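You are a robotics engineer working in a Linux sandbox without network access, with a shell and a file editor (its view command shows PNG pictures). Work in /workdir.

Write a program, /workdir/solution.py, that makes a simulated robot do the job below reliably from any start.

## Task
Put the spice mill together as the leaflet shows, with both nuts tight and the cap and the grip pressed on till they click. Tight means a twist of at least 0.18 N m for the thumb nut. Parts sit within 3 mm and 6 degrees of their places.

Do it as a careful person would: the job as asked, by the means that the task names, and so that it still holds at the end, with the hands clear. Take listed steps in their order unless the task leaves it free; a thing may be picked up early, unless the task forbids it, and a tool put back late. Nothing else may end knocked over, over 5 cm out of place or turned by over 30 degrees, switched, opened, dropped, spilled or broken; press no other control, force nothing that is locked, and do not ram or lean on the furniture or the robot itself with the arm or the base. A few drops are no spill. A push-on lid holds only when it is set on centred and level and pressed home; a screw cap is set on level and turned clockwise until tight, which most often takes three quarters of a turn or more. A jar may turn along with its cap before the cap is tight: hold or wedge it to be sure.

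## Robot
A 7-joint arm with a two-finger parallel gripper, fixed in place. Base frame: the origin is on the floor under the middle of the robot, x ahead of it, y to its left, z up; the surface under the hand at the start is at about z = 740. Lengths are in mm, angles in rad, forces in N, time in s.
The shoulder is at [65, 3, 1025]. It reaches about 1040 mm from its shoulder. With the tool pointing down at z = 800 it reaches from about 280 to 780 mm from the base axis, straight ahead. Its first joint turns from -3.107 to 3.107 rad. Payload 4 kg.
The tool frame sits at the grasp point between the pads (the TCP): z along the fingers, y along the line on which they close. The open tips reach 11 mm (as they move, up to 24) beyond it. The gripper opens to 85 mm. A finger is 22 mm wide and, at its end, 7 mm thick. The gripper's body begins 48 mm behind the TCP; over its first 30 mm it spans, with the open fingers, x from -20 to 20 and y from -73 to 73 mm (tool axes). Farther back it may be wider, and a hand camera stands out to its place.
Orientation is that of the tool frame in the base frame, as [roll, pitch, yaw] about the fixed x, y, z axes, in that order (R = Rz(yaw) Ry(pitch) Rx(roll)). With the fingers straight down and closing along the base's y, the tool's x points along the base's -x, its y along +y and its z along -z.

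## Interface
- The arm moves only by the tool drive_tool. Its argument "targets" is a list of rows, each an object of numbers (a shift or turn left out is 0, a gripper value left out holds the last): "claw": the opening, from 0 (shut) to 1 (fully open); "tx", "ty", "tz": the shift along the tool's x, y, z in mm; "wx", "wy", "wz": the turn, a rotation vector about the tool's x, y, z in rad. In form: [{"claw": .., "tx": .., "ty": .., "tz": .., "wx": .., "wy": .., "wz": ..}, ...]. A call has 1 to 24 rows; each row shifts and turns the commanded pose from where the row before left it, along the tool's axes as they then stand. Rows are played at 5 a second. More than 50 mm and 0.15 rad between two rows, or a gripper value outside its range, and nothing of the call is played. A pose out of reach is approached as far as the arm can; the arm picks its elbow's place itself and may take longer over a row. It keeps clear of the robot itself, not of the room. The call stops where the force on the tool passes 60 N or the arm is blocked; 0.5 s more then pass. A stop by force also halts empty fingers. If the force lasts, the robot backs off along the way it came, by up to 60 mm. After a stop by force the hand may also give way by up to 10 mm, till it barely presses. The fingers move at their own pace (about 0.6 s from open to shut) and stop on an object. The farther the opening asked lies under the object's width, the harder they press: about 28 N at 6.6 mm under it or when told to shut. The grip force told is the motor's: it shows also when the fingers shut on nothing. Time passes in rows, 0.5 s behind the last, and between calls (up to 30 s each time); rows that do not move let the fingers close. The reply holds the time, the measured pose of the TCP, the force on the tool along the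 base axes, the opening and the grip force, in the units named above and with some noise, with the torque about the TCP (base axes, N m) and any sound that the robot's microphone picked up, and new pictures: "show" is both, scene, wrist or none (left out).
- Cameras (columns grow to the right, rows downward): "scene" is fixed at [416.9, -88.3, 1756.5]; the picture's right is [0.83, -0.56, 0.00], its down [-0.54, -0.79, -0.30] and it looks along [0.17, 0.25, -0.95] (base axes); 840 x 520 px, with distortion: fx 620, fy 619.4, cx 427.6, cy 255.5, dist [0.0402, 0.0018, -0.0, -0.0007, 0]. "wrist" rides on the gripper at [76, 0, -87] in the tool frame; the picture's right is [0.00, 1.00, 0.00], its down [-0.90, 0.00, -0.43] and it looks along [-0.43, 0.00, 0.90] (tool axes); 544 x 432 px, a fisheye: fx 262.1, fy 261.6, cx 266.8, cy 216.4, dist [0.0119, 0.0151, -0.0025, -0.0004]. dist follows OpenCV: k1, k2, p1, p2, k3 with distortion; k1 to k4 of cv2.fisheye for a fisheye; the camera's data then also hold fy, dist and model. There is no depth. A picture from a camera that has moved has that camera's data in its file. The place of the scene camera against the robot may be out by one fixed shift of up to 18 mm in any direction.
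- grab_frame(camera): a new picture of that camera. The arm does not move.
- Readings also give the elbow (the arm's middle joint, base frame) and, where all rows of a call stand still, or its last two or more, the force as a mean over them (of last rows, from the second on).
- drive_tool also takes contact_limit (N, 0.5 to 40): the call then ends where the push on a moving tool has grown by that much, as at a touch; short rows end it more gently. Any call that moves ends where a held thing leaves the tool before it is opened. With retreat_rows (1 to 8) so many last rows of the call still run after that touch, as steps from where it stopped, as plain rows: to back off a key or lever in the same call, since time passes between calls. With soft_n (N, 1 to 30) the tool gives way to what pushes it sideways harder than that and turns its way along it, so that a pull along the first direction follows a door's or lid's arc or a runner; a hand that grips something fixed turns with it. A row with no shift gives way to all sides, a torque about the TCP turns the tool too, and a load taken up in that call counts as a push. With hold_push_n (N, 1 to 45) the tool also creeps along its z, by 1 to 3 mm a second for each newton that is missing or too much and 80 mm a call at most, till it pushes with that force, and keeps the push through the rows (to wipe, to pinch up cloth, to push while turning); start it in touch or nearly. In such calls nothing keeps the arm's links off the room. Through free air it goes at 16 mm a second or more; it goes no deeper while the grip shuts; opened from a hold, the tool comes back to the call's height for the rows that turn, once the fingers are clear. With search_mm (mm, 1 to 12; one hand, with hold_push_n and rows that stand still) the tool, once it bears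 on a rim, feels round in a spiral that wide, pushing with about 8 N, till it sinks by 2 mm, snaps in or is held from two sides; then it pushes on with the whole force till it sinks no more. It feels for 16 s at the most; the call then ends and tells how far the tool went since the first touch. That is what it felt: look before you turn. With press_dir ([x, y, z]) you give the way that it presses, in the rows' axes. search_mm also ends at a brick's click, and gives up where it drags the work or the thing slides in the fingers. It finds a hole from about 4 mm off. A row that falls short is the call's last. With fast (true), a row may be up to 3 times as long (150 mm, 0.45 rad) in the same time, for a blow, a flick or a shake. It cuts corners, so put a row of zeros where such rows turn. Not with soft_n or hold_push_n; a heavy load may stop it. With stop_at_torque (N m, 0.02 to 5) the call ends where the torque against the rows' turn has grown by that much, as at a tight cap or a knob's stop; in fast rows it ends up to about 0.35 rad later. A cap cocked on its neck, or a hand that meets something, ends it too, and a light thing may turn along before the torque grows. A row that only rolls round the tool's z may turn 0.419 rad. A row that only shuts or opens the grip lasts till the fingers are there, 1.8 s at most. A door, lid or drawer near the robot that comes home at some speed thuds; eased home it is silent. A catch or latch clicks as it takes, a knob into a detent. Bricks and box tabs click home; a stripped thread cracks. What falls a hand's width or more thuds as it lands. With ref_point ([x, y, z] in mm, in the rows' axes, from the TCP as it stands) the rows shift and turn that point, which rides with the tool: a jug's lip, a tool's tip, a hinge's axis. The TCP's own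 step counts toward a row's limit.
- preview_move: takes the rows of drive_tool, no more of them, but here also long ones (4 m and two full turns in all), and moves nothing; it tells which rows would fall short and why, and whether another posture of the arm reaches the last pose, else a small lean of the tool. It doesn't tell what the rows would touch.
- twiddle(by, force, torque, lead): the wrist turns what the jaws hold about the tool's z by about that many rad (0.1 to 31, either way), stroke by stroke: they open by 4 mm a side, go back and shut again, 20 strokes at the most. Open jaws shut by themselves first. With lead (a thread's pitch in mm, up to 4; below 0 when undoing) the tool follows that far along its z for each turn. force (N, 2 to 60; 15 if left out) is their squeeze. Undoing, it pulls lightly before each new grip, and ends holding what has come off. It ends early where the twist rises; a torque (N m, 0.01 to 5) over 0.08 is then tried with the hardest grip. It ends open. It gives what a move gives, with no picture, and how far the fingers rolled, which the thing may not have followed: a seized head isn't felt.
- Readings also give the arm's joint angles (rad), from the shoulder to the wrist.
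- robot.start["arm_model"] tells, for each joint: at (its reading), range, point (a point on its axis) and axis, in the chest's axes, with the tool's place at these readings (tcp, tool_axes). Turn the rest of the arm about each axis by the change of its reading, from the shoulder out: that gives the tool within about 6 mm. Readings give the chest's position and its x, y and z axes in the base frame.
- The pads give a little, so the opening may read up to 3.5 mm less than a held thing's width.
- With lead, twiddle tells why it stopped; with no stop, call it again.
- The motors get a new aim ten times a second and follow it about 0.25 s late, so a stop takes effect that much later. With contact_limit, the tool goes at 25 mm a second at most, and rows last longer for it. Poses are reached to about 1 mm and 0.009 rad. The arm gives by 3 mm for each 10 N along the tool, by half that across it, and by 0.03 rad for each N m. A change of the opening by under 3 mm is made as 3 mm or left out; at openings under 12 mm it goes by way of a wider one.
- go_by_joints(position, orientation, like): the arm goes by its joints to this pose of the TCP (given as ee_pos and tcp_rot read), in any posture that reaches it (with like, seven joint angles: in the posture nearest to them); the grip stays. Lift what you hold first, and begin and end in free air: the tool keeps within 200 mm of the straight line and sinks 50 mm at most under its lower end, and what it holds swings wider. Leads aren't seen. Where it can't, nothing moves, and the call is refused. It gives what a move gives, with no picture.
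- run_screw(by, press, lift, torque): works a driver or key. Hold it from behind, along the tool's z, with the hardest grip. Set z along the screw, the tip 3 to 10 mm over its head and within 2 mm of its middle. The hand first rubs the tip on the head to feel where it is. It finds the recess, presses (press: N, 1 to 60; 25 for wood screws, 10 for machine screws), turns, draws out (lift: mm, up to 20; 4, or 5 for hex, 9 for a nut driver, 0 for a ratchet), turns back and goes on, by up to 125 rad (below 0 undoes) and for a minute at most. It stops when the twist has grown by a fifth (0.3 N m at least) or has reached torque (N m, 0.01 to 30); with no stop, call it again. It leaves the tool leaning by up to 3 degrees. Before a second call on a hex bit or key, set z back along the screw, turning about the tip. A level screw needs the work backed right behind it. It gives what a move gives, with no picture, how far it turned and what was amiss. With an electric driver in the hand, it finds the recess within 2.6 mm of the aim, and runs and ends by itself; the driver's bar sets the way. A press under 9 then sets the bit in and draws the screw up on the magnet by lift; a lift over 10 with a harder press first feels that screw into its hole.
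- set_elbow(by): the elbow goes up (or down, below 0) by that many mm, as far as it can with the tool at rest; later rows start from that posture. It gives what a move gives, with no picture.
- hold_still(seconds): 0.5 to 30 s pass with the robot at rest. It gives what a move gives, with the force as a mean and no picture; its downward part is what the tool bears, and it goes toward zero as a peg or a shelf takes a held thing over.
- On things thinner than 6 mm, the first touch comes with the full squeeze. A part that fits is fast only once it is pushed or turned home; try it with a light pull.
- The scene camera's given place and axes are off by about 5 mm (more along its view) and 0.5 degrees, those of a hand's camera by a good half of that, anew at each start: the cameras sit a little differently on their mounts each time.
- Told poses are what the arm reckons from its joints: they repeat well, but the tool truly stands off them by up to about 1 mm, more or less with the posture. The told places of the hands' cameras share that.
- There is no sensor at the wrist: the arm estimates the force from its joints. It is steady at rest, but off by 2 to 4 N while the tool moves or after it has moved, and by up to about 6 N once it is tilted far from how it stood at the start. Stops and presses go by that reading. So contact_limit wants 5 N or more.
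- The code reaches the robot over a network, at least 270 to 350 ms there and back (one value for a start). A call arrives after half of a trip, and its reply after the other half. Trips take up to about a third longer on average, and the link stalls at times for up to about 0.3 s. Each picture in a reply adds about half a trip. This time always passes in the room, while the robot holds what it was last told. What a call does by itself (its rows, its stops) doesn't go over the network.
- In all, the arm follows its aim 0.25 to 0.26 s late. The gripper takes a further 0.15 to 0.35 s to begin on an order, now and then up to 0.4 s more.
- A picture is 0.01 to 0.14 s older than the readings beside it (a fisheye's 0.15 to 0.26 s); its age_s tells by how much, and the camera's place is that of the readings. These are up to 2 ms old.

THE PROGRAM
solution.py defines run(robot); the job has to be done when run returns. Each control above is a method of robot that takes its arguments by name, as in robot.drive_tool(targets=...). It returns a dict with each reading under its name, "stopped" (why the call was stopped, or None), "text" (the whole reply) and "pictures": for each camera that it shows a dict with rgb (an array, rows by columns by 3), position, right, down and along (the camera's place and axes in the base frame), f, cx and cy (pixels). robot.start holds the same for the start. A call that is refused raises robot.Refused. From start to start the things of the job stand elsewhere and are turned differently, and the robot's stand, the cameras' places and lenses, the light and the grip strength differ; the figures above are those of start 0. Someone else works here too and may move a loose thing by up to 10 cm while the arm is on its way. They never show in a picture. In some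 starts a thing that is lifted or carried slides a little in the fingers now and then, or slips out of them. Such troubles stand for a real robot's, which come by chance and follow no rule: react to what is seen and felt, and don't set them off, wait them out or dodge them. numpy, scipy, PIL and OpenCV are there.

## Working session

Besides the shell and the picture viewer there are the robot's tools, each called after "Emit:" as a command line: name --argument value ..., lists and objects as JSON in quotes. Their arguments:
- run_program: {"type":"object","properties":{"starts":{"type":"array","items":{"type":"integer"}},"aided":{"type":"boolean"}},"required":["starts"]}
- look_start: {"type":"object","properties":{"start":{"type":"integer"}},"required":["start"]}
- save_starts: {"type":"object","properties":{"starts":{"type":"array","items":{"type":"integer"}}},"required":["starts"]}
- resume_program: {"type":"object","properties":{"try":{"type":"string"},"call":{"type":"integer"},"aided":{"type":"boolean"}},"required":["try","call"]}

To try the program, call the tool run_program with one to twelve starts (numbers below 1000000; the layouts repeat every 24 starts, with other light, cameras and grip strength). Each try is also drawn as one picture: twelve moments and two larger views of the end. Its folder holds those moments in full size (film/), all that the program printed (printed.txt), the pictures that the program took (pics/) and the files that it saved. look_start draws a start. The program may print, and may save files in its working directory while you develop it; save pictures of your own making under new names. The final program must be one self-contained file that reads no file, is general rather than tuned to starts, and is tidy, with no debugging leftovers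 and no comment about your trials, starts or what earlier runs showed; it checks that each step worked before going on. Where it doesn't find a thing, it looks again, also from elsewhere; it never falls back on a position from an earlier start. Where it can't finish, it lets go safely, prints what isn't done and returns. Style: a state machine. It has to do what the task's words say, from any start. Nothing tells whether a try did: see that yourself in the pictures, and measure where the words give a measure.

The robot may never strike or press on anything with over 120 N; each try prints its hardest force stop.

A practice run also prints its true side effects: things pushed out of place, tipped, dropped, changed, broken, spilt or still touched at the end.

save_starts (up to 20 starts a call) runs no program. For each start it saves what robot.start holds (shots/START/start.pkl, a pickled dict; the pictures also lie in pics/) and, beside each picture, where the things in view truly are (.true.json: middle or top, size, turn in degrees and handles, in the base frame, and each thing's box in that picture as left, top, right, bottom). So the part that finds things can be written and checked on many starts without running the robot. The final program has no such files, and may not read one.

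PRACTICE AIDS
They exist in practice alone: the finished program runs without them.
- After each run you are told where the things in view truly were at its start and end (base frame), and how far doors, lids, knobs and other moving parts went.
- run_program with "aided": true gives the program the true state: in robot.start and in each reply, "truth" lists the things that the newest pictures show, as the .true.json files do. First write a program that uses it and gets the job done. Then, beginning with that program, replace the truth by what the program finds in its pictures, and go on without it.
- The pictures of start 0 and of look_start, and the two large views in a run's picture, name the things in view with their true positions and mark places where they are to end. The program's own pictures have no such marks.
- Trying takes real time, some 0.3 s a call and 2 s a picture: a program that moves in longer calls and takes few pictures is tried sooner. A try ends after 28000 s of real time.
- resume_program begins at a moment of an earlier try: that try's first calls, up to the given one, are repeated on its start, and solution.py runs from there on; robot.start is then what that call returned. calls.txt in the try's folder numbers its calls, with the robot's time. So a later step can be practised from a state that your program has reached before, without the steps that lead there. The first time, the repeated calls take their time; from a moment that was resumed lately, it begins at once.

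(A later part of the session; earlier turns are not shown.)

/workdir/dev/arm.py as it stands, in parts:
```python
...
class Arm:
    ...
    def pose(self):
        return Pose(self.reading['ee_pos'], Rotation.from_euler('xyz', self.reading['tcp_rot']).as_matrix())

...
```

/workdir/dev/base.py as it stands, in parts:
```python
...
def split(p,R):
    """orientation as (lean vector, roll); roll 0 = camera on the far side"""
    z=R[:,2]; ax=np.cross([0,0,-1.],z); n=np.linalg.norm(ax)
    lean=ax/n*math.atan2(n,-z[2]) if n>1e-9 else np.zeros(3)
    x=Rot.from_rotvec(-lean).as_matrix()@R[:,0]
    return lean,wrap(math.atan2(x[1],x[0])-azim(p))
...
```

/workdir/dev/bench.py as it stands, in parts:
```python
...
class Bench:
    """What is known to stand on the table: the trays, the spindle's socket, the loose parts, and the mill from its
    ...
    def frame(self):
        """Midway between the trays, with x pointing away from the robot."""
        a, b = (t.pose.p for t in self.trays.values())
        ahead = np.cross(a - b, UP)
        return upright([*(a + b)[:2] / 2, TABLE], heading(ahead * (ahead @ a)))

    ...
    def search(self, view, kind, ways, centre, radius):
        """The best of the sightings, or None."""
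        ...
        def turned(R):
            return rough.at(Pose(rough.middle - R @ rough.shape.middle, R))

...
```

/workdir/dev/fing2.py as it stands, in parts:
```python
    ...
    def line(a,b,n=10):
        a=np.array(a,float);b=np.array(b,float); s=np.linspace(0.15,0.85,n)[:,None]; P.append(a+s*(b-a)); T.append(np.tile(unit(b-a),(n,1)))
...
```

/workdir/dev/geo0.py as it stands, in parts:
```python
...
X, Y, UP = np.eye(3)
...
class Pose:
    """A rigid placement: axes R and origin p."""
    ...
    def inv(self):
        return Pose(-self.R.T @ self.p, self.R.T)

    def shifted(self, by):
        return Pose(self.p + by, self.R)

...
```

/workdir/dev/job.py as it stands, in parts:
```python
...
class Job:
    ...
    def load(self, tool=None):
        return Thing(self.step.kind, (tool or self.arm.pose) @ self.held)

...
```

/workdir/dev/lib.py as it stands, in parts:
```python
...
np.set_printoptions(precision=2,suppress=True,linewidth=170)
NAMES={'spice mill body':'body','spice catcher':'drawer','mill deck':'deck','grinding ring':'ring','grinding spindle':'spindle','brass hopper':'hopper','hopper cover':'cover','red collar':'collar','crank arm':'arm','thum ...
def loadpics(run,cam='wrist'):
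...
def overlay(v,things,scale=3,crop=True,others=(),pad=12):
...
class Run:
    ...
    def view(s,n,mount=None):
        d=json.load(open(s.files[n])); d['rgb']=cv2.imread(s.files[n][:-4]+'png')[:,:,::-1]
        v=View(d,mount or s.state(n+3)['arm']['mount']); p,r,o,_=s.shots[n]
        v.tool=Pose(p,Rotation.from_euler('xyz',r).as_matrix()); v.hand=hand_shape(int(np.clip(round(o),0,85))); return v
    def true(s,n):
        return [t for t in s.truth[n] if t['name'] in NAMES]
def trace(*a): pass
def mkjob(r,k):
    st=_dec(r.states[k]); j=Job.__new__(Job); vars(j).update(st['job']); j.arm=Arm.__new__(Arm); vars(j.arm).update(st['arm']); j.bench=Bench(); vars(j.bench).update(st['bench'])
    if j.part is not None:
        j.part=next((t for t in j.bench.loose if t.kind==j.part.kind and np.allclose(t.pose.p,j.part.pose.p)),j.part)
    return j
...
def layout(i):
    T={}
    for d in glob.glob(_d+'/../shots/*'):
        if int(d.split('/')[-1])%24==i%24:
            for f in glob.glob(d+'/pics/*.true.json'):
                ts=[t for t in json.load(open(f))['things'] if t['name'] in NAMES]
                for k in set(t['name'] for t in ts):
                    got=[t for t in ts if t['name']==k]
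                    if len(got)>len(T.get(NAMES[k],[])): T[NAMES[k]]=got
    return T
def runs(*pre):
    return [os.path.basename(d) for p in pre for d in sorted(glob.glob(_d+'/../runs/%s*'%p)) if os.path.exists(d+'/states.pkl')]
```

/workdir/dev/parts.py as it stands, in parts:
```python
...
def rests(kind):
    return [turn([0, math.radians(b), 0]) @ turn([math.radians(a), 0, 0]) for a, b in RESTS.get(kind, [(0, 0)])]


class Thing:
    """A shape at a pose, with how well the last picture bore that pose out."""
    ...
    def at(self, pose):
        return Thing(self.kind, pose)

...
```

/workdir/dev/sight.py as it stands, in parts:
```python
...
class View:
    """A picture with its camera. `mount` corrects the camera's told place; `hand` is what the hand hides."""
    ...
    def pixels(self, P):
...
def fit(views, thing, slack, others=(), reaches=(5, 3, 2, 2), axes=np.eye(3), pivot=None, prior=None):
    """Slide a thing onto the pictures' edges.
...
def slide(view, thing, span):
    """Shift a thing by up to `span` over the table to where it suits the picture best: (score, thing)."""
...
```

View /workdir/dev/m1.png

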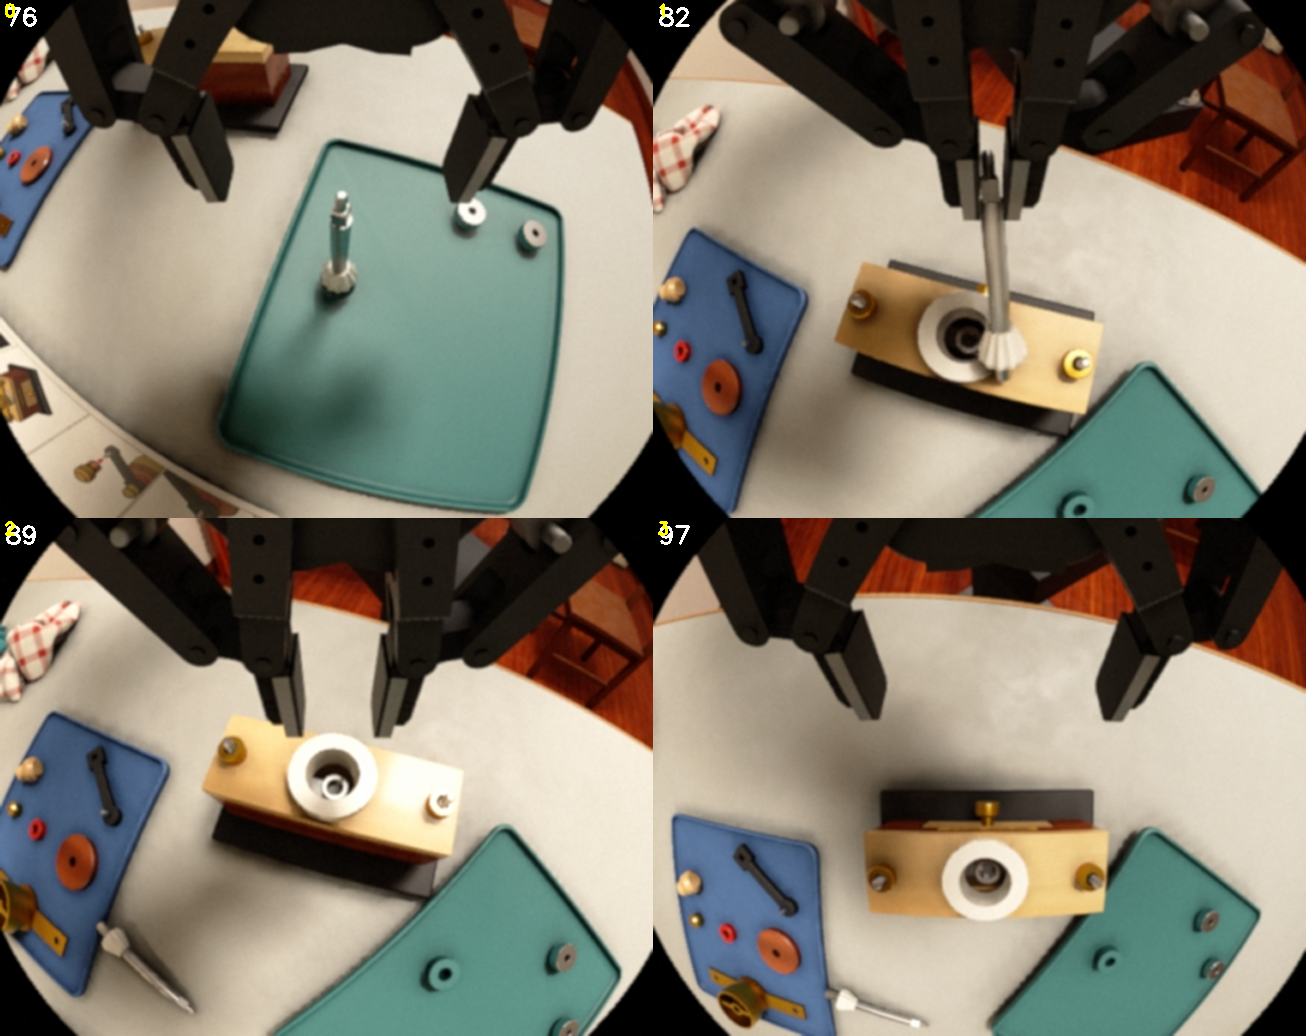

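```bash
cd /workdir/dev; grep -n -E "^\[?(79|8[0-9])\]? " ../runs/032_start265/calls.log | cut -c1-330; grep -n "^\[8[4-7]\]" ../runs/032_start265/trace.txt | cut -c1-150; python - <<'E'
from lib import *
for i in (265,266):
    L=layout(i); print(i,[(k,t['middle'],t.get('turn')) for k in('teal tray','blue tray') for t in L.get(k,[])])
E
cat ../shots/0/pics/000_scene.true.json | python -c "
import json,sys
for t in json.load(sys.stdin)['things']:
    if 'leaf' in t['name'] or 'tray' in t['name']: print(t)"
```

```text
79:[79] drive_tool {'contact_limit': 9.0} 4 -> time_s: 348.6 | ee_pos: [337.5, 653.4, 824.7] | tcp_rot: [3.138, -0.084, 1.1] | ft_force: [-0.2, -1.3, 1.2] | moment: [0.23, -0.16, 0.07] | opening: 27.9 | grip_force: 0.1 | joint angles: [1.1, 1.136, -0.251, 0.682, 0.251, 1.26, -0.168] | elbow: [238.0, 336.9, 1203.0] | joints allow
80:[80] drive_tool {} 1 -> time_s: 350.1 | ee_pos: [337.5, 653.4, 824.8] | tcp_rot: [3.138, -0.084, 1.1] | ft_force: [-0.2, -1.6, 1.3] | mean force: [-0.29, -1.4, 1.33] | moment: [0.25, -0.21, 0.06] | opening: 9.9 | grip_force: 29.8 | joint angles: [1.1, 1.136, -0.251, 0.682, 0.251, 1.26, -0.168] | elbow: [238.0, 336.9, 1203.0] 
81:[81] drive_tool {} 4 -> time_s: 351.9 | ee_pos: [337.7, 654.1, 863.8] | tcp_rot: [3.138, -0.086, 1.1] | ft_force: [0.1, -0.6, 1.0] | moment: [0.12, -0.07, 0.14] | opening: 9.7 | grip_force: 29.6 | joint angles: [1.105, 1.107, -0.253, 0.62, 0.244, 1.347, -0.155] | elbow: [234.1, 332.8, 1213.9] | joints allow a turn about the t
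82:[82] drive_tool {'show': 'wrist'} 20 -> time_s: 356.8 | ee_pos: [338.2, 355.7, 923.8] | tcp_rot: [3.136, -0.079, 1.176] | ft_force: [0.1, -0.2, 0.3] | mean force: [-0.03, 0.21, 0.19] | moment: [-0.01, 0.1, 0.17] | opening: 9.9 | grip_force: 29.8 | joint angles: [0.618, 0.447, -0.386, 1.749, 0.192, 0.906, 0.099] | elbow: [210.
83:[83] drive_tool {'contact_limit': 9} 7 -> time_s: 360.8 | ee_pos: [368.6, 394.9, 923.2] | tcp_rot: [3.138, -0.084, 1.176] | ft_force: [0.4, -0.4, 0.4] | moment: [0.02, -0.02, 0.08] | opening: 9.9 | grip_force: 29.9 | joint angles: [0.653, 0.545, -0.37, 1.585, 0.211, 0.969, 0.098] | elbow: [234.8, 125.9, 1385.9] | joints allow
84:[84] drive_tool {'contact_limit': 9.0} 2 -> time_s: 362.0 | ee_pos: [368.7, 394.8, 918.7] | tcp_rot: [3.138, -0.084, 1.176] | ft_force: [0.7, 0.9, 0.4] | moment: [-0.23, 0.06, 0.27] | opening: 9.9 | grip_force: 29.5 | joint angles: [0.653, 0.55, -0.368, 1.592, 0.215, 0.958, 0.096] | elbow: [236.9, 128.2, 1385.0] | joints allo
85:[85] drive_tool {'contact_limit': 9.0} 2 -> time_s: 363.2 | ee_pos: [368.8, 394.9, 913.8] | tcp_rot: [3.138, -0.084, 1.176] | ft_force: [0.0, 0.4, -0.4] | moment: [-0.07, -0.03, 0.25] | opening: 9.9 | grip_force: 29.8 | joint angles: [0.654, 0.557, -0.367, 1.599, 0.216, 0.944, 0.093] | elbow: [238.0, 130.0, 1383.0] | joints a
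86:[86] drive_tool {'contact_limit': 9.0} 5 -> time_s: 365.2 | ee_pos: [370.1, 395.2, 891.3] | tcp_rot: [3.138, -0.084, 1.176] | ft_force: [-0.7, -0.7, -0.1] | moment: [0.13, -0.12, 0.08] | opening: 9.9 | grip_force: 29.7 | joint angles: [0.66, 0.588, -0.356, 1.628, 0.232, 0.885, 0.084] | elbow: [246.2, 137.0, 1376.0] | joints a
87:[87] drive_tool {'contact_limit': 9} 11 -> time_s: 368.2 | ee_pos: [369.4, 395.8, 872.8] | tcp_rot: [3.14, -0.088, 1.176] | ft_force: [0.0, 0.6, 3.5] | moment: [0.32, -0.11, 0.07] | opening: 9.9 | grip_force: 30.3 | joint angles: [0.667, 0.611, -0.347, 1.655, 0.243, 0.831, 0.072] | elbow: [252.0, 144.0, 1371.0] | joints allow
88:[88] drive_tool {} 1 -> time_s: 369.6 | ee_pos: [368.8, 394.8, 871.4] | tcp_rot: [3.14, -0.088, 1.176] | ft_force: [-0.3, -0.2, 0.6] | mean force: [-0.18, 0.01, 1.64] | moment: [0.1, -0.03, 0.12] | opening: 27.9 | grip_force: 0.0 | joint angles: [0.667, 0.611, -0.346, 1.66, 0.244, 0.827, 0.072] | elbow: [252.0, 144.0, 1371.0]
89:[89] drive_tool {'show': 'wrist'} 6 -> time_s: 371.6 | ee_pos: [367.1, 392.4, 917.1] | tcp_rot: [3.14, -0.089, 1.176] | ft_force: [0.6, 0.2, 0.8] | mean force: [0.42, 0.17, 1.01] | moment: [-0.08, 0.04, -0.13] | opening: 27.9 | grip_force: 0.0 | joint angles: [0.649, 0.543, -0.37, 1.609, 0.213, 0.941, 0.096] | elbow: [234.8, 
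107:[84] leg 43 [-0.62 -0.28 -0.31] (0.70, 0.90, 0.40)
108:[85] leg 38 [-0.52 -0.18 -0.21] (0.00, 0.40, -0.40)
109:[86] leg 15 [0.78 0.12 0.29] (-0.70, -0.70, -0.10)
110:[87] in -3.20 [-0.4   1.27 52.8 ] (0.00, 0.60, 3.50) None
{'name': 'blue mill tray', 'centre': [662.0, -169.0, 746.0], 'size': [240.0, 270.0, 12.0], 'yaw': -92.0, 'tilt': 0, 'foot_top_z': [740.0, 752.0], 'box': [480, 305, 698, 524]}Traceback (most recent call last):
  File "<stdin>", line 3, in <module>
KeyError: 'middle'
```

```bash
cd /workdir/dev; cat > t53.py <<'E'
from lib import *
r=Run('032_start265'); ks=list(r.states); k=[k for k in ks if k[1]=='AIM' and k[0]==81][0]
j=mkjob(r,k); v=r.view(82); e=Thing('spindle',v.tool@j.held); y=v.tool.R[:,1]; pinch=e.pose((0,0,66))
res=[]
for tip in np.arange(-0.9,0.91,0.05):
  for bank in (-0.1,-0.05,0,0.05,0.1):
    for sunk in (-10,-5,0,5,10,15):
        p=e.pose.shifted(-UP*sunk).turned(y*tip,pinch).turned(v.tool.R[:,0]*bank,pinch)
        s,t=slide(v,e.at(p),2); res.append((s,tip,bank,sunk,t))
res.sort(key=lambda x:-x[0]); best=[]
for s,tip,bank,sunk,t in res[:12]:
    f=fit([v],t,(2,2,3,0.05,0.05,0.3)); best.append(f); print('%.2f tip %.2f bank %.2f sunk %d -> m %.2f'%(s,tip,bank,sunk,f.match),'foot in tool',v.tool.inv()(f.pose.p),'expected',j.held.p)
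f=max(best,key=lambda t:t.match)
cv2.imwrite('m1.png',overlay(v,[f,e],3,True,pad=30))
for n in (76,82,89):
    b=Bench(); t=b.search(r.view(n),'teal tray',rests('teal tray'),j.bench.trays['teal tray'].middle,150); print(n,t and (t.pose.p,math.degrees(t.pose.yaw),t.match))
print(j.bench.trays['teal tray'].pose.p)
E
python t53.py
```

```text
0.69 tip -0.25 bank 0.00 sunk 5 -> m 0.31 foot in tool [-19.44   2.74  82.48] expected [-5.81 -0.   80.04]
0.67 tip -0.25 bank 0.05 sunk 5 -> m 0.27 foot in tool [-19.55  -4.88  81.53] expected [-5.81 -0.   80.04]
0.67 tip -0.20 bank 0.00 sunk 5 -> m 0.24 foot in tool [-15.89   0.04  83.26] expected [-5.81 -0.   80.04]
0.67 tip -0.30 bank 0.05 sunk 5 -> m 0.25 foot in tool [-23.44  -5.78  80.95] expected [-5.81 -0.   80.04]
0.66 tip -0.20 bank 0.05 sunk 5 -> m 0.31 foot in tool [-16.58  -5.2   83.63] expected [-5.81 -0.   80.04]
0.66 tip -0.30 bank 0.05 sunk 0 -> m 0.27 foot in tool [-21.    -5.92  77.57] expected [-5.81 -0.   80.04]
0.66 tip -0.25 bank 0.00 sunk 0 -> m 0.28 foot in tool [-17.75   2.81  78.47] expected [-5.81 -0.   80.04]
0.66 tip -0.25 bank 0.10 sunk 5 -> m 0.27 foot in tool [-23.22  -8.94  80.93] expected [-5.81 -0.   80.04]
0.66 tip -0.05 bank 0.00 sunk 5 -> m 0.24 foot in tool [-5.83 -0.87 84.35] expected [-5.81 -0.   80.04]
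0.66 tip -0.15 bank 0.00 sunk 5 -> m 0.27 foot in tool [-16.54   2.91  82.66] expected [-5.81 -0.   80.04]
0.66 tip -0.30 bank 0.10 sunk 5 -> m 0.31 foot in tool [-24.01  -6.86  79.66] expected [-5.81 -0.   80.04]
0.66 tip -0.10 bank 0.00 sunk 0 -> m 0.24 foot in tool [-8.15  0.18 79.77] expected [-5.81 -0.   80.04]
76 (array([292.67, 707.86, 740.04]), -41.80414875154612, np.float64(0.43286173565523534))
82 (array([310.99, 617.54, 740.  ]), -60.872447491693826, np.float64(0.03715380588581688))
89 (array([317.81, 618.49, 739.99]), -71.02577580193363, np.float64(0.2043390958391517))
[289.89 704.9  740.  ]
```

View /workdir/dev/m1.png

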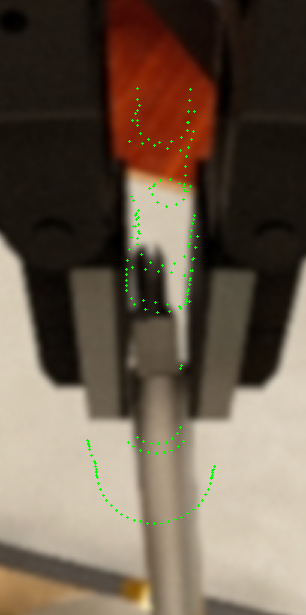

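```bash
cd /workdir/dev; python - <<'E'
from lib import *
seen={}
for d in sorted(glob.glob('../shots/*')):
    i=int(d.split('/')[-1])%24
    for f in glob.glob(d+'/pics/*.true.json'):
        for t in json.load(open(f))['things']:
            seen.setdefault(i,{})[t['name']]=t
for i,T in sorted(seen.items()):
    if all(k in T for k in('blue mill tray','teal mill tray','spice mill leaflet')):
        b=Bench(); b.trays={k:Thing(k,Pose(T[k.replace(' ',' mill ')]['centre'])) for k in('teal tray','blue tray')}
        l=T['spice mill leaflet']; print(i,b.frame.inv()(np.array(l['centre'],float)),l['size'],'%.0f'%(l['yaw']-math.degrees(b.frame.yaw)),l['tilt'],l['foot_top_z'],'half gap %.0f'%(np.linalg.norm(b.trays['teal tray'].pose.p-b.trays['blue tray'].pose.p)/2))
print(set(k for T in seen.values() for k in T))
E
cat > t54.py <<'E'
import re,sys,glob,collections,numpy as np
D=collections.defaultdict(list)
for d in sorted(glob.glob('../runs/02[6-9]*')+glob.glob('../runs/03*')):
    st=''
    try: L=open(d+'/trace.txt')
    except: continue
    for l in L:
        m=re.match(r'.*== (\w+) (.*?) t=',l)
        if m: st=m[2]
        m=re.match(r'\[(\d+)\] load .* (\S+)$',l)
        if m: D[st].append((float(m[2]),d[-12:]+':'+m[1]))
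for k,v in D.items(): v.sort(); print(k,len(v),'median %.2f'%v[len(v)//2][0],[x for x in v[:4] if x[0]<0.4])
E
python t54.py
```

```text
{'spice catcher', 'crank grip', 'thumb nut', 'teal mill tray', 'tea towel', 'spice mill body', 'blue mill tray', 'grinding spindle', 'mill deck', 'brass hopper', 'hopper cover', 'crank arm', 'red collar', 'grinding ring', 'spindle cap'}
body 50 median 0.61 [(0.38, '030_start245:17')]
spice catcher 52 median 0.53 []
deck 49 median 0.69 []
grinding ring 50 median 0.58 []
spindle 52 median 0.51 [(0.23, '032_start265:82')]
hopper 49 median 0.64 [(0.32, '031_start253:93')]
first thumb nut 56 median 0.74 []
second thumb nut 50 median 0.77 []
hopper cover 48 median 0.73 []
red collar 55 median 0.59 []
crank arm 81 median 0.70 []
spindle cap 47 median 0.78 []
crank grip 200 median 0.74 []
```

```bash
cd /workdir/dev; cat > t55.py <<'E'
from lib import *
ims=[]
for name in runs('031','032')[:16]:
    r=Run(name); k=[k for k in r.states if k[1]=='LOCATE'][0]; j=mkjob(r,k)
    f=sorted(glob.glob(r.dir+'/pics/*_scene.json'))
    if not f:
        i=int(name.split('start')[1])%24
        f=[g for d in glob.glob('../shots/*') if int(d.split('/')[-1])%24==i for g in glob.glob(d+'/pics/000_scene.json')]
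        s=int(f[0].split('/')[2]); T={t['name']:t for t in json.load(open(f[0][:-4]+'true.json'))['things']}
    d=json.load(open(f[0])); d['rgb']=cv2.imread(f[0][:-4]+'png')[:,:,::-1]; v=View(d)
    xs=np.arange(420,-450,-4.);ys=np.arange(700,-700,-4.)
    P=j.bench.frame(np.array([[x,y,0] for x in xs for y in ys])); uv=v.pixels(P).reshape(len(xs),len(ys),2).astype(np.float32)
    im=cv2.remap(d['rgb'][:,:,::-1].copy(),uv[...,0],uv[...,1],cv2.INTER_LINEAR)
    for x in(160,200,240): cv2.line(im,(0,int((420-x)/4)),(30,int((420-x)/4)),(0,0,255)); cv2.line(im,(320,int((420-x)/4)),(350,int((420-x)/4)),(0,0,255))
    for y in(-260,260): cv2.line(im,(int((700-y)/4),0),(int((700-y)/4),60),(0,255,0))
    cv2.line(im,(100,55),(250,55),(255,0,0))
    ims.append(im)
cv2.imwrite('m1.png',np.vstack([np.hstack(ims[i:i+4]) for i in range(0,16,4)]))
E
python t55.py
```

```text
(no output)
```

View /workdir/dev/m1.png

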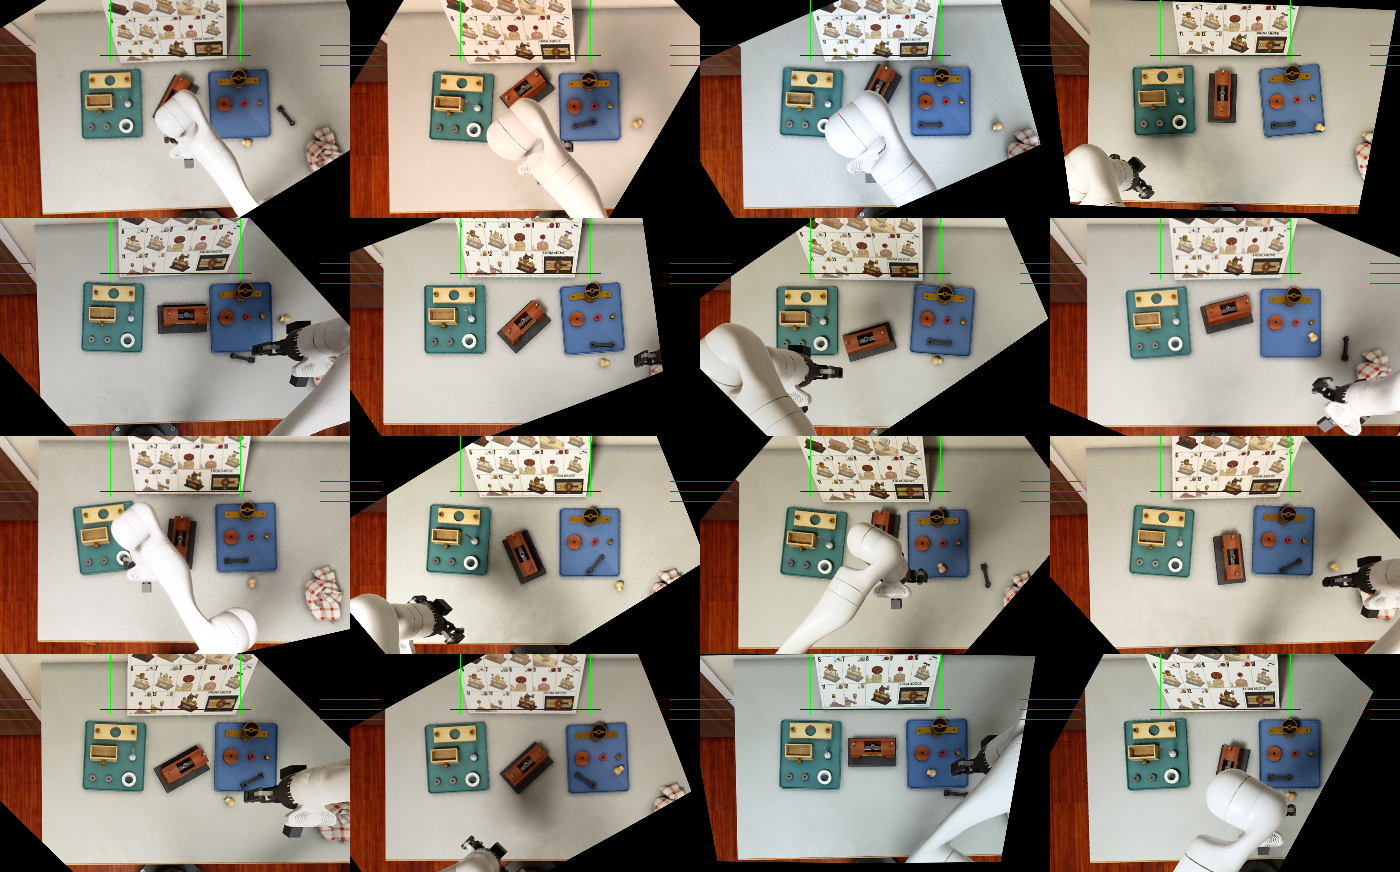

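```bash
cd /workdir/dev; for s in 031_start252 032_start260; do grep -h "out of reach" ../runs/$s/calls.log | sed -E 's/ft_force.*joint angles/joints/' | cut -c1-560; done; for s in 261 267; do echo "=== $s"; grep -v "leg \|search [a-z]* [(N]" ../runs/032_start$s/trace.txt | grep -m1 -B9 -A9 "SETBACK it does not go" | sed -E 's/stopped in row [0-9]+: the force on the tool changed.*/TOUCH/; s/  +/ /g; s/ cpu.*//' | cut -c1-140; done
```

```text
[225] drive_tool {'show': 'wrist'} 15 -> time_s: 967.2 | ee_pos: [432.0, -258.7, 817.2] | tcp_rot: [-3.141, -0.007, 0.445] | joints: [-1.23, 1.676, -2.0, 1.782, -1.553, -2.005, 3.063] | elbow: [186.0, -399.9, 987.1] | out of reach, approached as far as the arm can: row 9 (row 9: joint 7 at its end (1 is at the shoulder); short by 0.0 mm and 0.052 rad) | joints allow a turn about the tool's z of: [6.109, 0.0] | chest position: [0.0, -0.1, 1024.8] | chest axes: [[1.0, 0.0, 0.0], [0.0, 1.0, 0.0], [0.0, 0.0, 1.0]]
[228] drive_tool {} 5 -> time_s: 972.3 | ee_pos: [431.6, -256.3, 931.9] | tcp_rot: [3.138, -0.004, 0.436] | joints: [-1.211, 1.431, -2.075, 1.649, -1.768, -2.053, 3.056] | elbow: [191.9, -394.0, 1089.0] | out of reach, approached as far as the arm can: row 2 (row 2: joint 6, 7 at its end (1 is at the shoulder); short by 11.0 mm and 0.0 rad) | joints allow a turn about the tool's z of: [6.283, 0.0] | chest position: [0.0, -0.1, 1024.8] | chest axes: [[1.0, 0.0, 0.0], [0.0, 1.0, 0.0], [0.0, 0.0, 1.0]]
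[210] drive_tool {'show': 'wrist'} 14 -> time_s: 914.1 | ee_pos: [524.5, -259.6, 982.8] | tcp_rot: [3.138, 0.517, -0.014] | joints: [-0.363, 1.007, 0.154, 0.557, 0.108, 2.047, 0.49] | elbow: [391.1, -131.9, 1249.0] | out of reach, approached as far as the arm can: row 8 (row 8: joint 6 at its end (1 is at the shoulder); short by 11.0 mm and 0.035 rad) | joints allow a turn about the tool's z of: [3.665, -2.618] | chest position: [-0.1, -0.1, 1024.8] | chest axes: [[1.0, -0.0001, 0.0], [0.0001, 1.0, 0.0], [0.0, 0.0, 1.0]]
[212] drive_tool {} 5 -> time_s: 916.4 | ee_pos: [524.1, -258.7, 987.0] | tcp_rot: [3.135, 0.517, -0.014] | joints: [-0.328, 1.004, 0.288, 0.56, 0.017, 2.049, 0.532] | elbow: [395.1, -119.9, 1250.1] | out of reach, approached as far as the arm can: row 1 (row 1: joint 6 at its end (1 is at the shoulder); short by 5.0 mm and 0.0 rad) | joints allow a turn about the tool's z of: [3.665, -2.618] | chest position: [-0.1, -0.1, 1024.8] | chest axes: [[1.0, 0.0, 0.0], [0.0, 1.0, 0.0], [0.0, 0.0, 1.0]]
=== 261
[22] close [305.27 701.22 762.56] [ 0.13 -0.72 0.45] -48.23 0.02 0.56
[22] == PICK spice catcher t=118
[22] grasp [280.14 678.78 776.02] ([ 0.1 -0.11 0. ], -0.53) 35.50 False ([ 0.11 -0.1 0. ], 0.00)
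[26] closed [-0.89 0. 0.75] 17.70 37.10 (-1.00, 1.60, -0.40)
[27] == AIM spice catcher t=128
[29] load [-0.14 -0.08 -1.03] [-0. -0.02 0. ] 0.53
[29] mill [399.72 370.74 739.98] [ 0.09 0.3 -0. ] -0.01 0.57
[29] == INSERT spice catcher t=135
[34] in 2.06 [-0.56 -5.06 15.3 ] (-0.40, 0.10, 0.00) None
[34] SETBACK it does not go in 
[34] == RECOVER spice catcher t=148
[36] == AIM spice catcher t=153
[37] load [-0.32 -0.2 -0.02] [-0. -0. -0.] 0.54
[37] mill [399.87 370.62 740.1 ] [ 0.14 -0.12 0.12] -0.05 0.58
[37] == INSERT spice catcher t=155
[42] in 0.12 [-0.66 -3.16 15.14] (-0.70, -0.50, -0.60) None
[44] == CHECK spice catcher t=172
[44] mill [399.91 370.78 740.19] [0.04 0.16 0.09] 0.09 0.70
[44] check [-0.3 -2.83 13.75] 0.56 0.22 0.51 (0.51, 0.32, 0.27, 0.27, 0.24, 0.17)
=== 267
[66] grasp [661.83 232.03 824. ] ([0. 0. 0.], -0.08) 27.80 False ([0. 0. 0.], 0.26)
[70] closed [-0.16 -0. 0.6 ] 10.00 41.30 (-0.10, -1.70, 1.50)
[71] == AIM spindle t=244
[72] load [ 0.33 -1. 0.01] [-0. 0. 0.] 0.47
[72] mill [558.44 45.4 739.75] [ 0.22 -0.03 -0.07] -0.01 0.77
[72] == INSERT spindle t=248
[78] in 4.74 [-0.43 0.59 60.75] (1.10, 1.30, 0.60) TOUCH
[79] search the tool went since the first touch: [-1.6, -1.2, -0.7] [ 0.15 -0.14 60.16]
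[81] in 4.14 [-0.17 0.14 60.16] (-0.10, 0.60, 0.60) TOUCH
[81] SETBACK it does not go in 
[81] == RECOVER spindle t=282
[83] == AIM spindle t=286
[84] load [-0.42 0.06 0. ] [-0. -0.01 -0. ] 0.48
[84] mill [558.58 45.43 739.71] [ 0.13 0.02 -0.04] 0.03 0.77
[84] == INSERT spindle t=288
[90] in 3.98 [ 0.12 -0.08 59.98] (0.80, 1.80, 1.50) TOUCH
[91] search the tool went since the first touch: [0.4, 2.2, -0.7] [-1.17 0.38 59.38]
[93] lag [-0.07 5.96 -3.7 ] [0.01 0. 0.01] (0.70, 0.30, -1.50) 543.55
[93] == CHECK spindle t=323
```

```bash
cd /workdir/dev; grep -n "mill_moved\|\.frame\|fit_outline\|sockets\|self.lift" *.py | grep -v "^t[0-9]\|^e[0-9]\|_old\|^st" | cut -c1-150; sed -n 1,60p devtail.py; cat drop.py | head -40
```

```text
bench.py:15:        self.trays, self.sockets, self.loose, self.mill = {}, [], [], []
bench.py:26:        return np.vstack(rims + [t.points for t in self.things(but) + self.sockets])
bench.py:45:        x, y, _ = np.moveaxis(self.frame.inv()(P), -1, 0)
bench.py:57:        x, _, z = self.frame.inv()(corners).T
bench.py:84:        shape, others = SHAPES[kind], self.things() + self.sockets * (kind != 'spindle')
bench.py:157:    def mill_moved(self, old, new):
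col.py:20:        if len(uv)==0 or not v.frames(uv).all() or uv[:,1].max()>250: continue
col.py:31:        if len(uv)==0 or not v.frames(uv).all() or np.linalg.norm(p.p-v.place.p)>300 or mask[uv[:,1].astype(int),uv[:,0].astype(int)].mean()
dims.py:62:    keep&=view.frames(uv)&(np.linalg.norm(W-view.place.p,axis=1)<290)&(np.linalg.norm(uv-view.centre,axis=1)<230)
job.py:259:                arm.straighten(arm.azimuth(bench.frame.p))
job.py:270:        further = list(bench.frame([[x, y, 0] for x in (-250, -20) for y in (-480, -240, 0, 240, 480)]))
job.py:276:            rounds = [[teal.pose.p, bench.frame.p, blue.pose.p]] + [[p] for p in further[1:]]
job.py:332:        bench.trays = {kind: fit_outline(view_of(t), t.at(upright([*t.pose.p[:2], TABLE], t.pose.yaw)))
job.py:335:        bench.sockets = [Thing('socket', Pose(t.pose.p)) for t in bench.loose if t.kind == 'spindle']
job.py:348:            p = bench.frame((x, y, 0))
job.py:362:            x, y, _ = bench.frame.inv()(p)
job.py:489:            arm.go(arm.drawn_in(arm.aim.shifted(UP * self.lift)), step=10)
job.py:547:            return self.fit_body(view, self.bench.mill_moved(self.body, pose), list(hiders))
job.py:565:        self.bench.mill = self.bench.mill_moved(self.body, pose)
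job.py:579:                mills = [bench.mill] + [bench.mill_moved(top.pose, t.pose) for t in spot(view, seeds, 30, hiders)]
job.py:592:        self.see_load(self.look_from(goal.shifted(UP * self.lift) @ self.held.inv()))
sight.py:249:def fit_outline(view, tray):


import pickle, base64, time as _time, copyreg
np.set_printoptions(precision=2, suppress=True, linewidth=200)
_LOG = []; _N = [0]; _JOB = [None]
def _fmt(a):
    if isinstance(a, (float, np.floating)): return '%.2f' % a
    if isinstance(a, (list, tuple)): return '(' + ', '.join(_fmt(x) for x in a) + ')'
    if isinstance(a, str): return ' | '.join(l for l in a.split('\n') if not l.startswith(('chest', 'elbow', 'joints allow', 'tcp_rot', 'time_s', 'joint an')))
    return str(a)
def _enc(o):
    if isinstance(o, Thing): return ('T', o.kind, o.pose.p, o.pose.R, o.match)
    if isinstance(o, Pose): return ('P', o.p, o.R)
    if isinstance(o, State): return ('S', o.name)
    if isinstance(o, Step): return ('St', STEPS.index(o))
    if isinstance(o, (Plan, Grasp, Hold)): return ('N', type(o).__name__, [_enc(x) for x in o])
    if isinstance(o, list): return ('L', [_enc(x) for x in o if not isinstance(x, View)])
    if isinstance(o, collections.Counter): return ('C', [(_enc(k), v) for k, v in o.items()])
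    if isinstance(o, dict): return ('D', {k: _enc(v) for k, v in o.items()})
    return ('V', o)
def _dec(e):
    t = e[0]
    if t == 'T': return Thing(e[1], Pose(e[2], e[3]), e[4])
    if t == 'P': return Pose(e[1], e[2])
    if t == 'S': return State[e[1]]
    if t == 'St': return STEPS[e[1]]
    if t == 'N': return globals()[e[1]](*[_dec(x) for x in e[2]])
    if t == 'L': return [_dec(x) for x in e[1]]
    if t == 'C': return collections.Counter({_dec(k): v for k, v in e[1]})
    if t == 'D': return {k: _dec(v) for k, v in e[1].items()}
    return e[1]
_STATES = {}
def trace(*a):
    if isinstance(a[0], Job):
        j = _JOB[0] = a[0]
        _STATES[_N[0], j.state.name] = _enc(dict(job={k: v for k, v in vars(j).items() if k not in ('robot', 'arm', 'bench')}, bench=vars(j.bench),
                                   arm={k: v for k, v in vars(j.arm).items() if k not in ('robot', 'reading')}))
        a = ('== %s %s t=%.0f cpu=%.0f mb=%d' % (j.state.name, j.step.name, j.arm.reading['time_s'], _time.process_time(), __import__('resource').getrusage(0).ru_maxrss / 1024),)
    with open('trace.txt', 'a') as f: f.write('[%d] ' % _N[0] + ' '.join(_fmt(x) for x in a) + '\n')
class _Spy:
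    def __init__(s, r): s.r = r; s.start = r.start; s.Refused = r.Refused; s.shots = {}; s.truth = {}
    def __getattr__(s, name):
        def f(**k):
            if AIDED and name == 'drive_tool' and 0: k.setdefault('show', 'wrist')
            _N[0] += 1
            if _N[0] > MAX_CALLS: raise RuntimeError('too many calls')
            r = getattr(s.r, name)(**k)
            if 'wrist' in r.get('pictures', {}): s.shots[_N[0]] = (r['ee_pos'], r['tcp_rot'], r['opening'], r['pictures']['wrist']['position'])
            if 'truth' in r and r.get('pictures'): s.truth[_N[0]] = r['truth']
            if r.get('stopped') and 'as much as was asked' not in r['stopped']: trace('stopped:', name, r['stopped'])
            if 'heard' in r['text']: trace('heard:', repr(r.get('heard')))
            with open('calls.log', 'a') as g: g.write('[%d] %s %s %s -> %s\n' % (_N[0], name, {a: b for a, b in k.items() if a != 'targets'}, len(k.get('targets', ())), r['text'].replace('\n', ' | ')))
            return r
        return f
AIDED = False
MAX_CALLS = 460
def run(robot):
    spy = _Spy(robot)
    try:
        if RESUME:

MAX_CALLS = 1300
_NAMES={'body':'spice mill body','drawer':'spice catcher','deck':'mill deck','ring':'grinding ring','spindle':'grinding spindle','hopper':'brass hopper','cover':'hopper cover','collar':'red collar','arm':'crank arm','nut':'thumb nut','cap':'spindle cap','grip':'crank grip'}
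ODDS = {}
class _Drop:
    def __init__(s, r):
        s.r = r; s.start = r.start; s.Refused = r.Refused
        rng = np.random.default_rng(int(abs(r.start['pictures']['scene']['position'][0] * 100)))
        s.todo = {step: int(rng.integers(1, 12 if step.kind == 'body' else 36)) for step in STEPS if rng.random() < ODDS.get(step.kind, 0.6)}
        s.told = None
    def __getattr__(s, name): return getattr(s.r, name)
    def drive_tool(s, targets, **k):
        j = _JOB[0]
        if j and j.held is not None and j.step in s.todo and j.state.name in ('PICK', 'AIM', 'INSERT', 'SET_DOWN') and not k.get('hold_push_n'):
            moving = [i for i, w in enumerate(targets) if np.linalg.norm([w.get(a, 0) for a in ('tx', 'ty', 'tz')]) > 2.5]
            if len(moving) > s.todo[j.step]:
                i = moving[s.todo.pop(j.step)]
                rows = [dict(w) for w in targets[:i + 3]]; rows[i]['claw'] = min(1, (j.arm.opening + 12) / 85)
                k.pop('show', None)
                r = s.r.drive_tool(targets=rows, **k)
                s.r.drive_tool(targets=[{'claw': rows[i]['claw']}])
                r = dict(s.r.drive_tool(targets=[{'claw': 0}]))
                r['stopped'] = 'DROP the held thing left the tool'
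                trace('DROP', j.step.kind, j.state.name, np.round(r['ee_pos']), np.round(j.body.inv()(r['ee_pos'])) if j.bench.mill else '')
                return r
            s.todo[j.step] -= len(moving)
        r = s.r.drive_tool(targets=targets, **k)
        if j and j.setbacks[j.step] and 'truth' in r and r.get('pictures') and j.held is None:
            T = r['truth']['things'] if isinstance(r['truth'], dict) else r['truth']
            now = [(t['centre'], t.get('tilt')) for t in T if t['name'] == _NAMES[j.step.kind]]
            if now and now != s.told: trace('TRUTH', str(now)); s.told = now
        return r
_run = run
def run(robot): _run(_Drop(robot))
```

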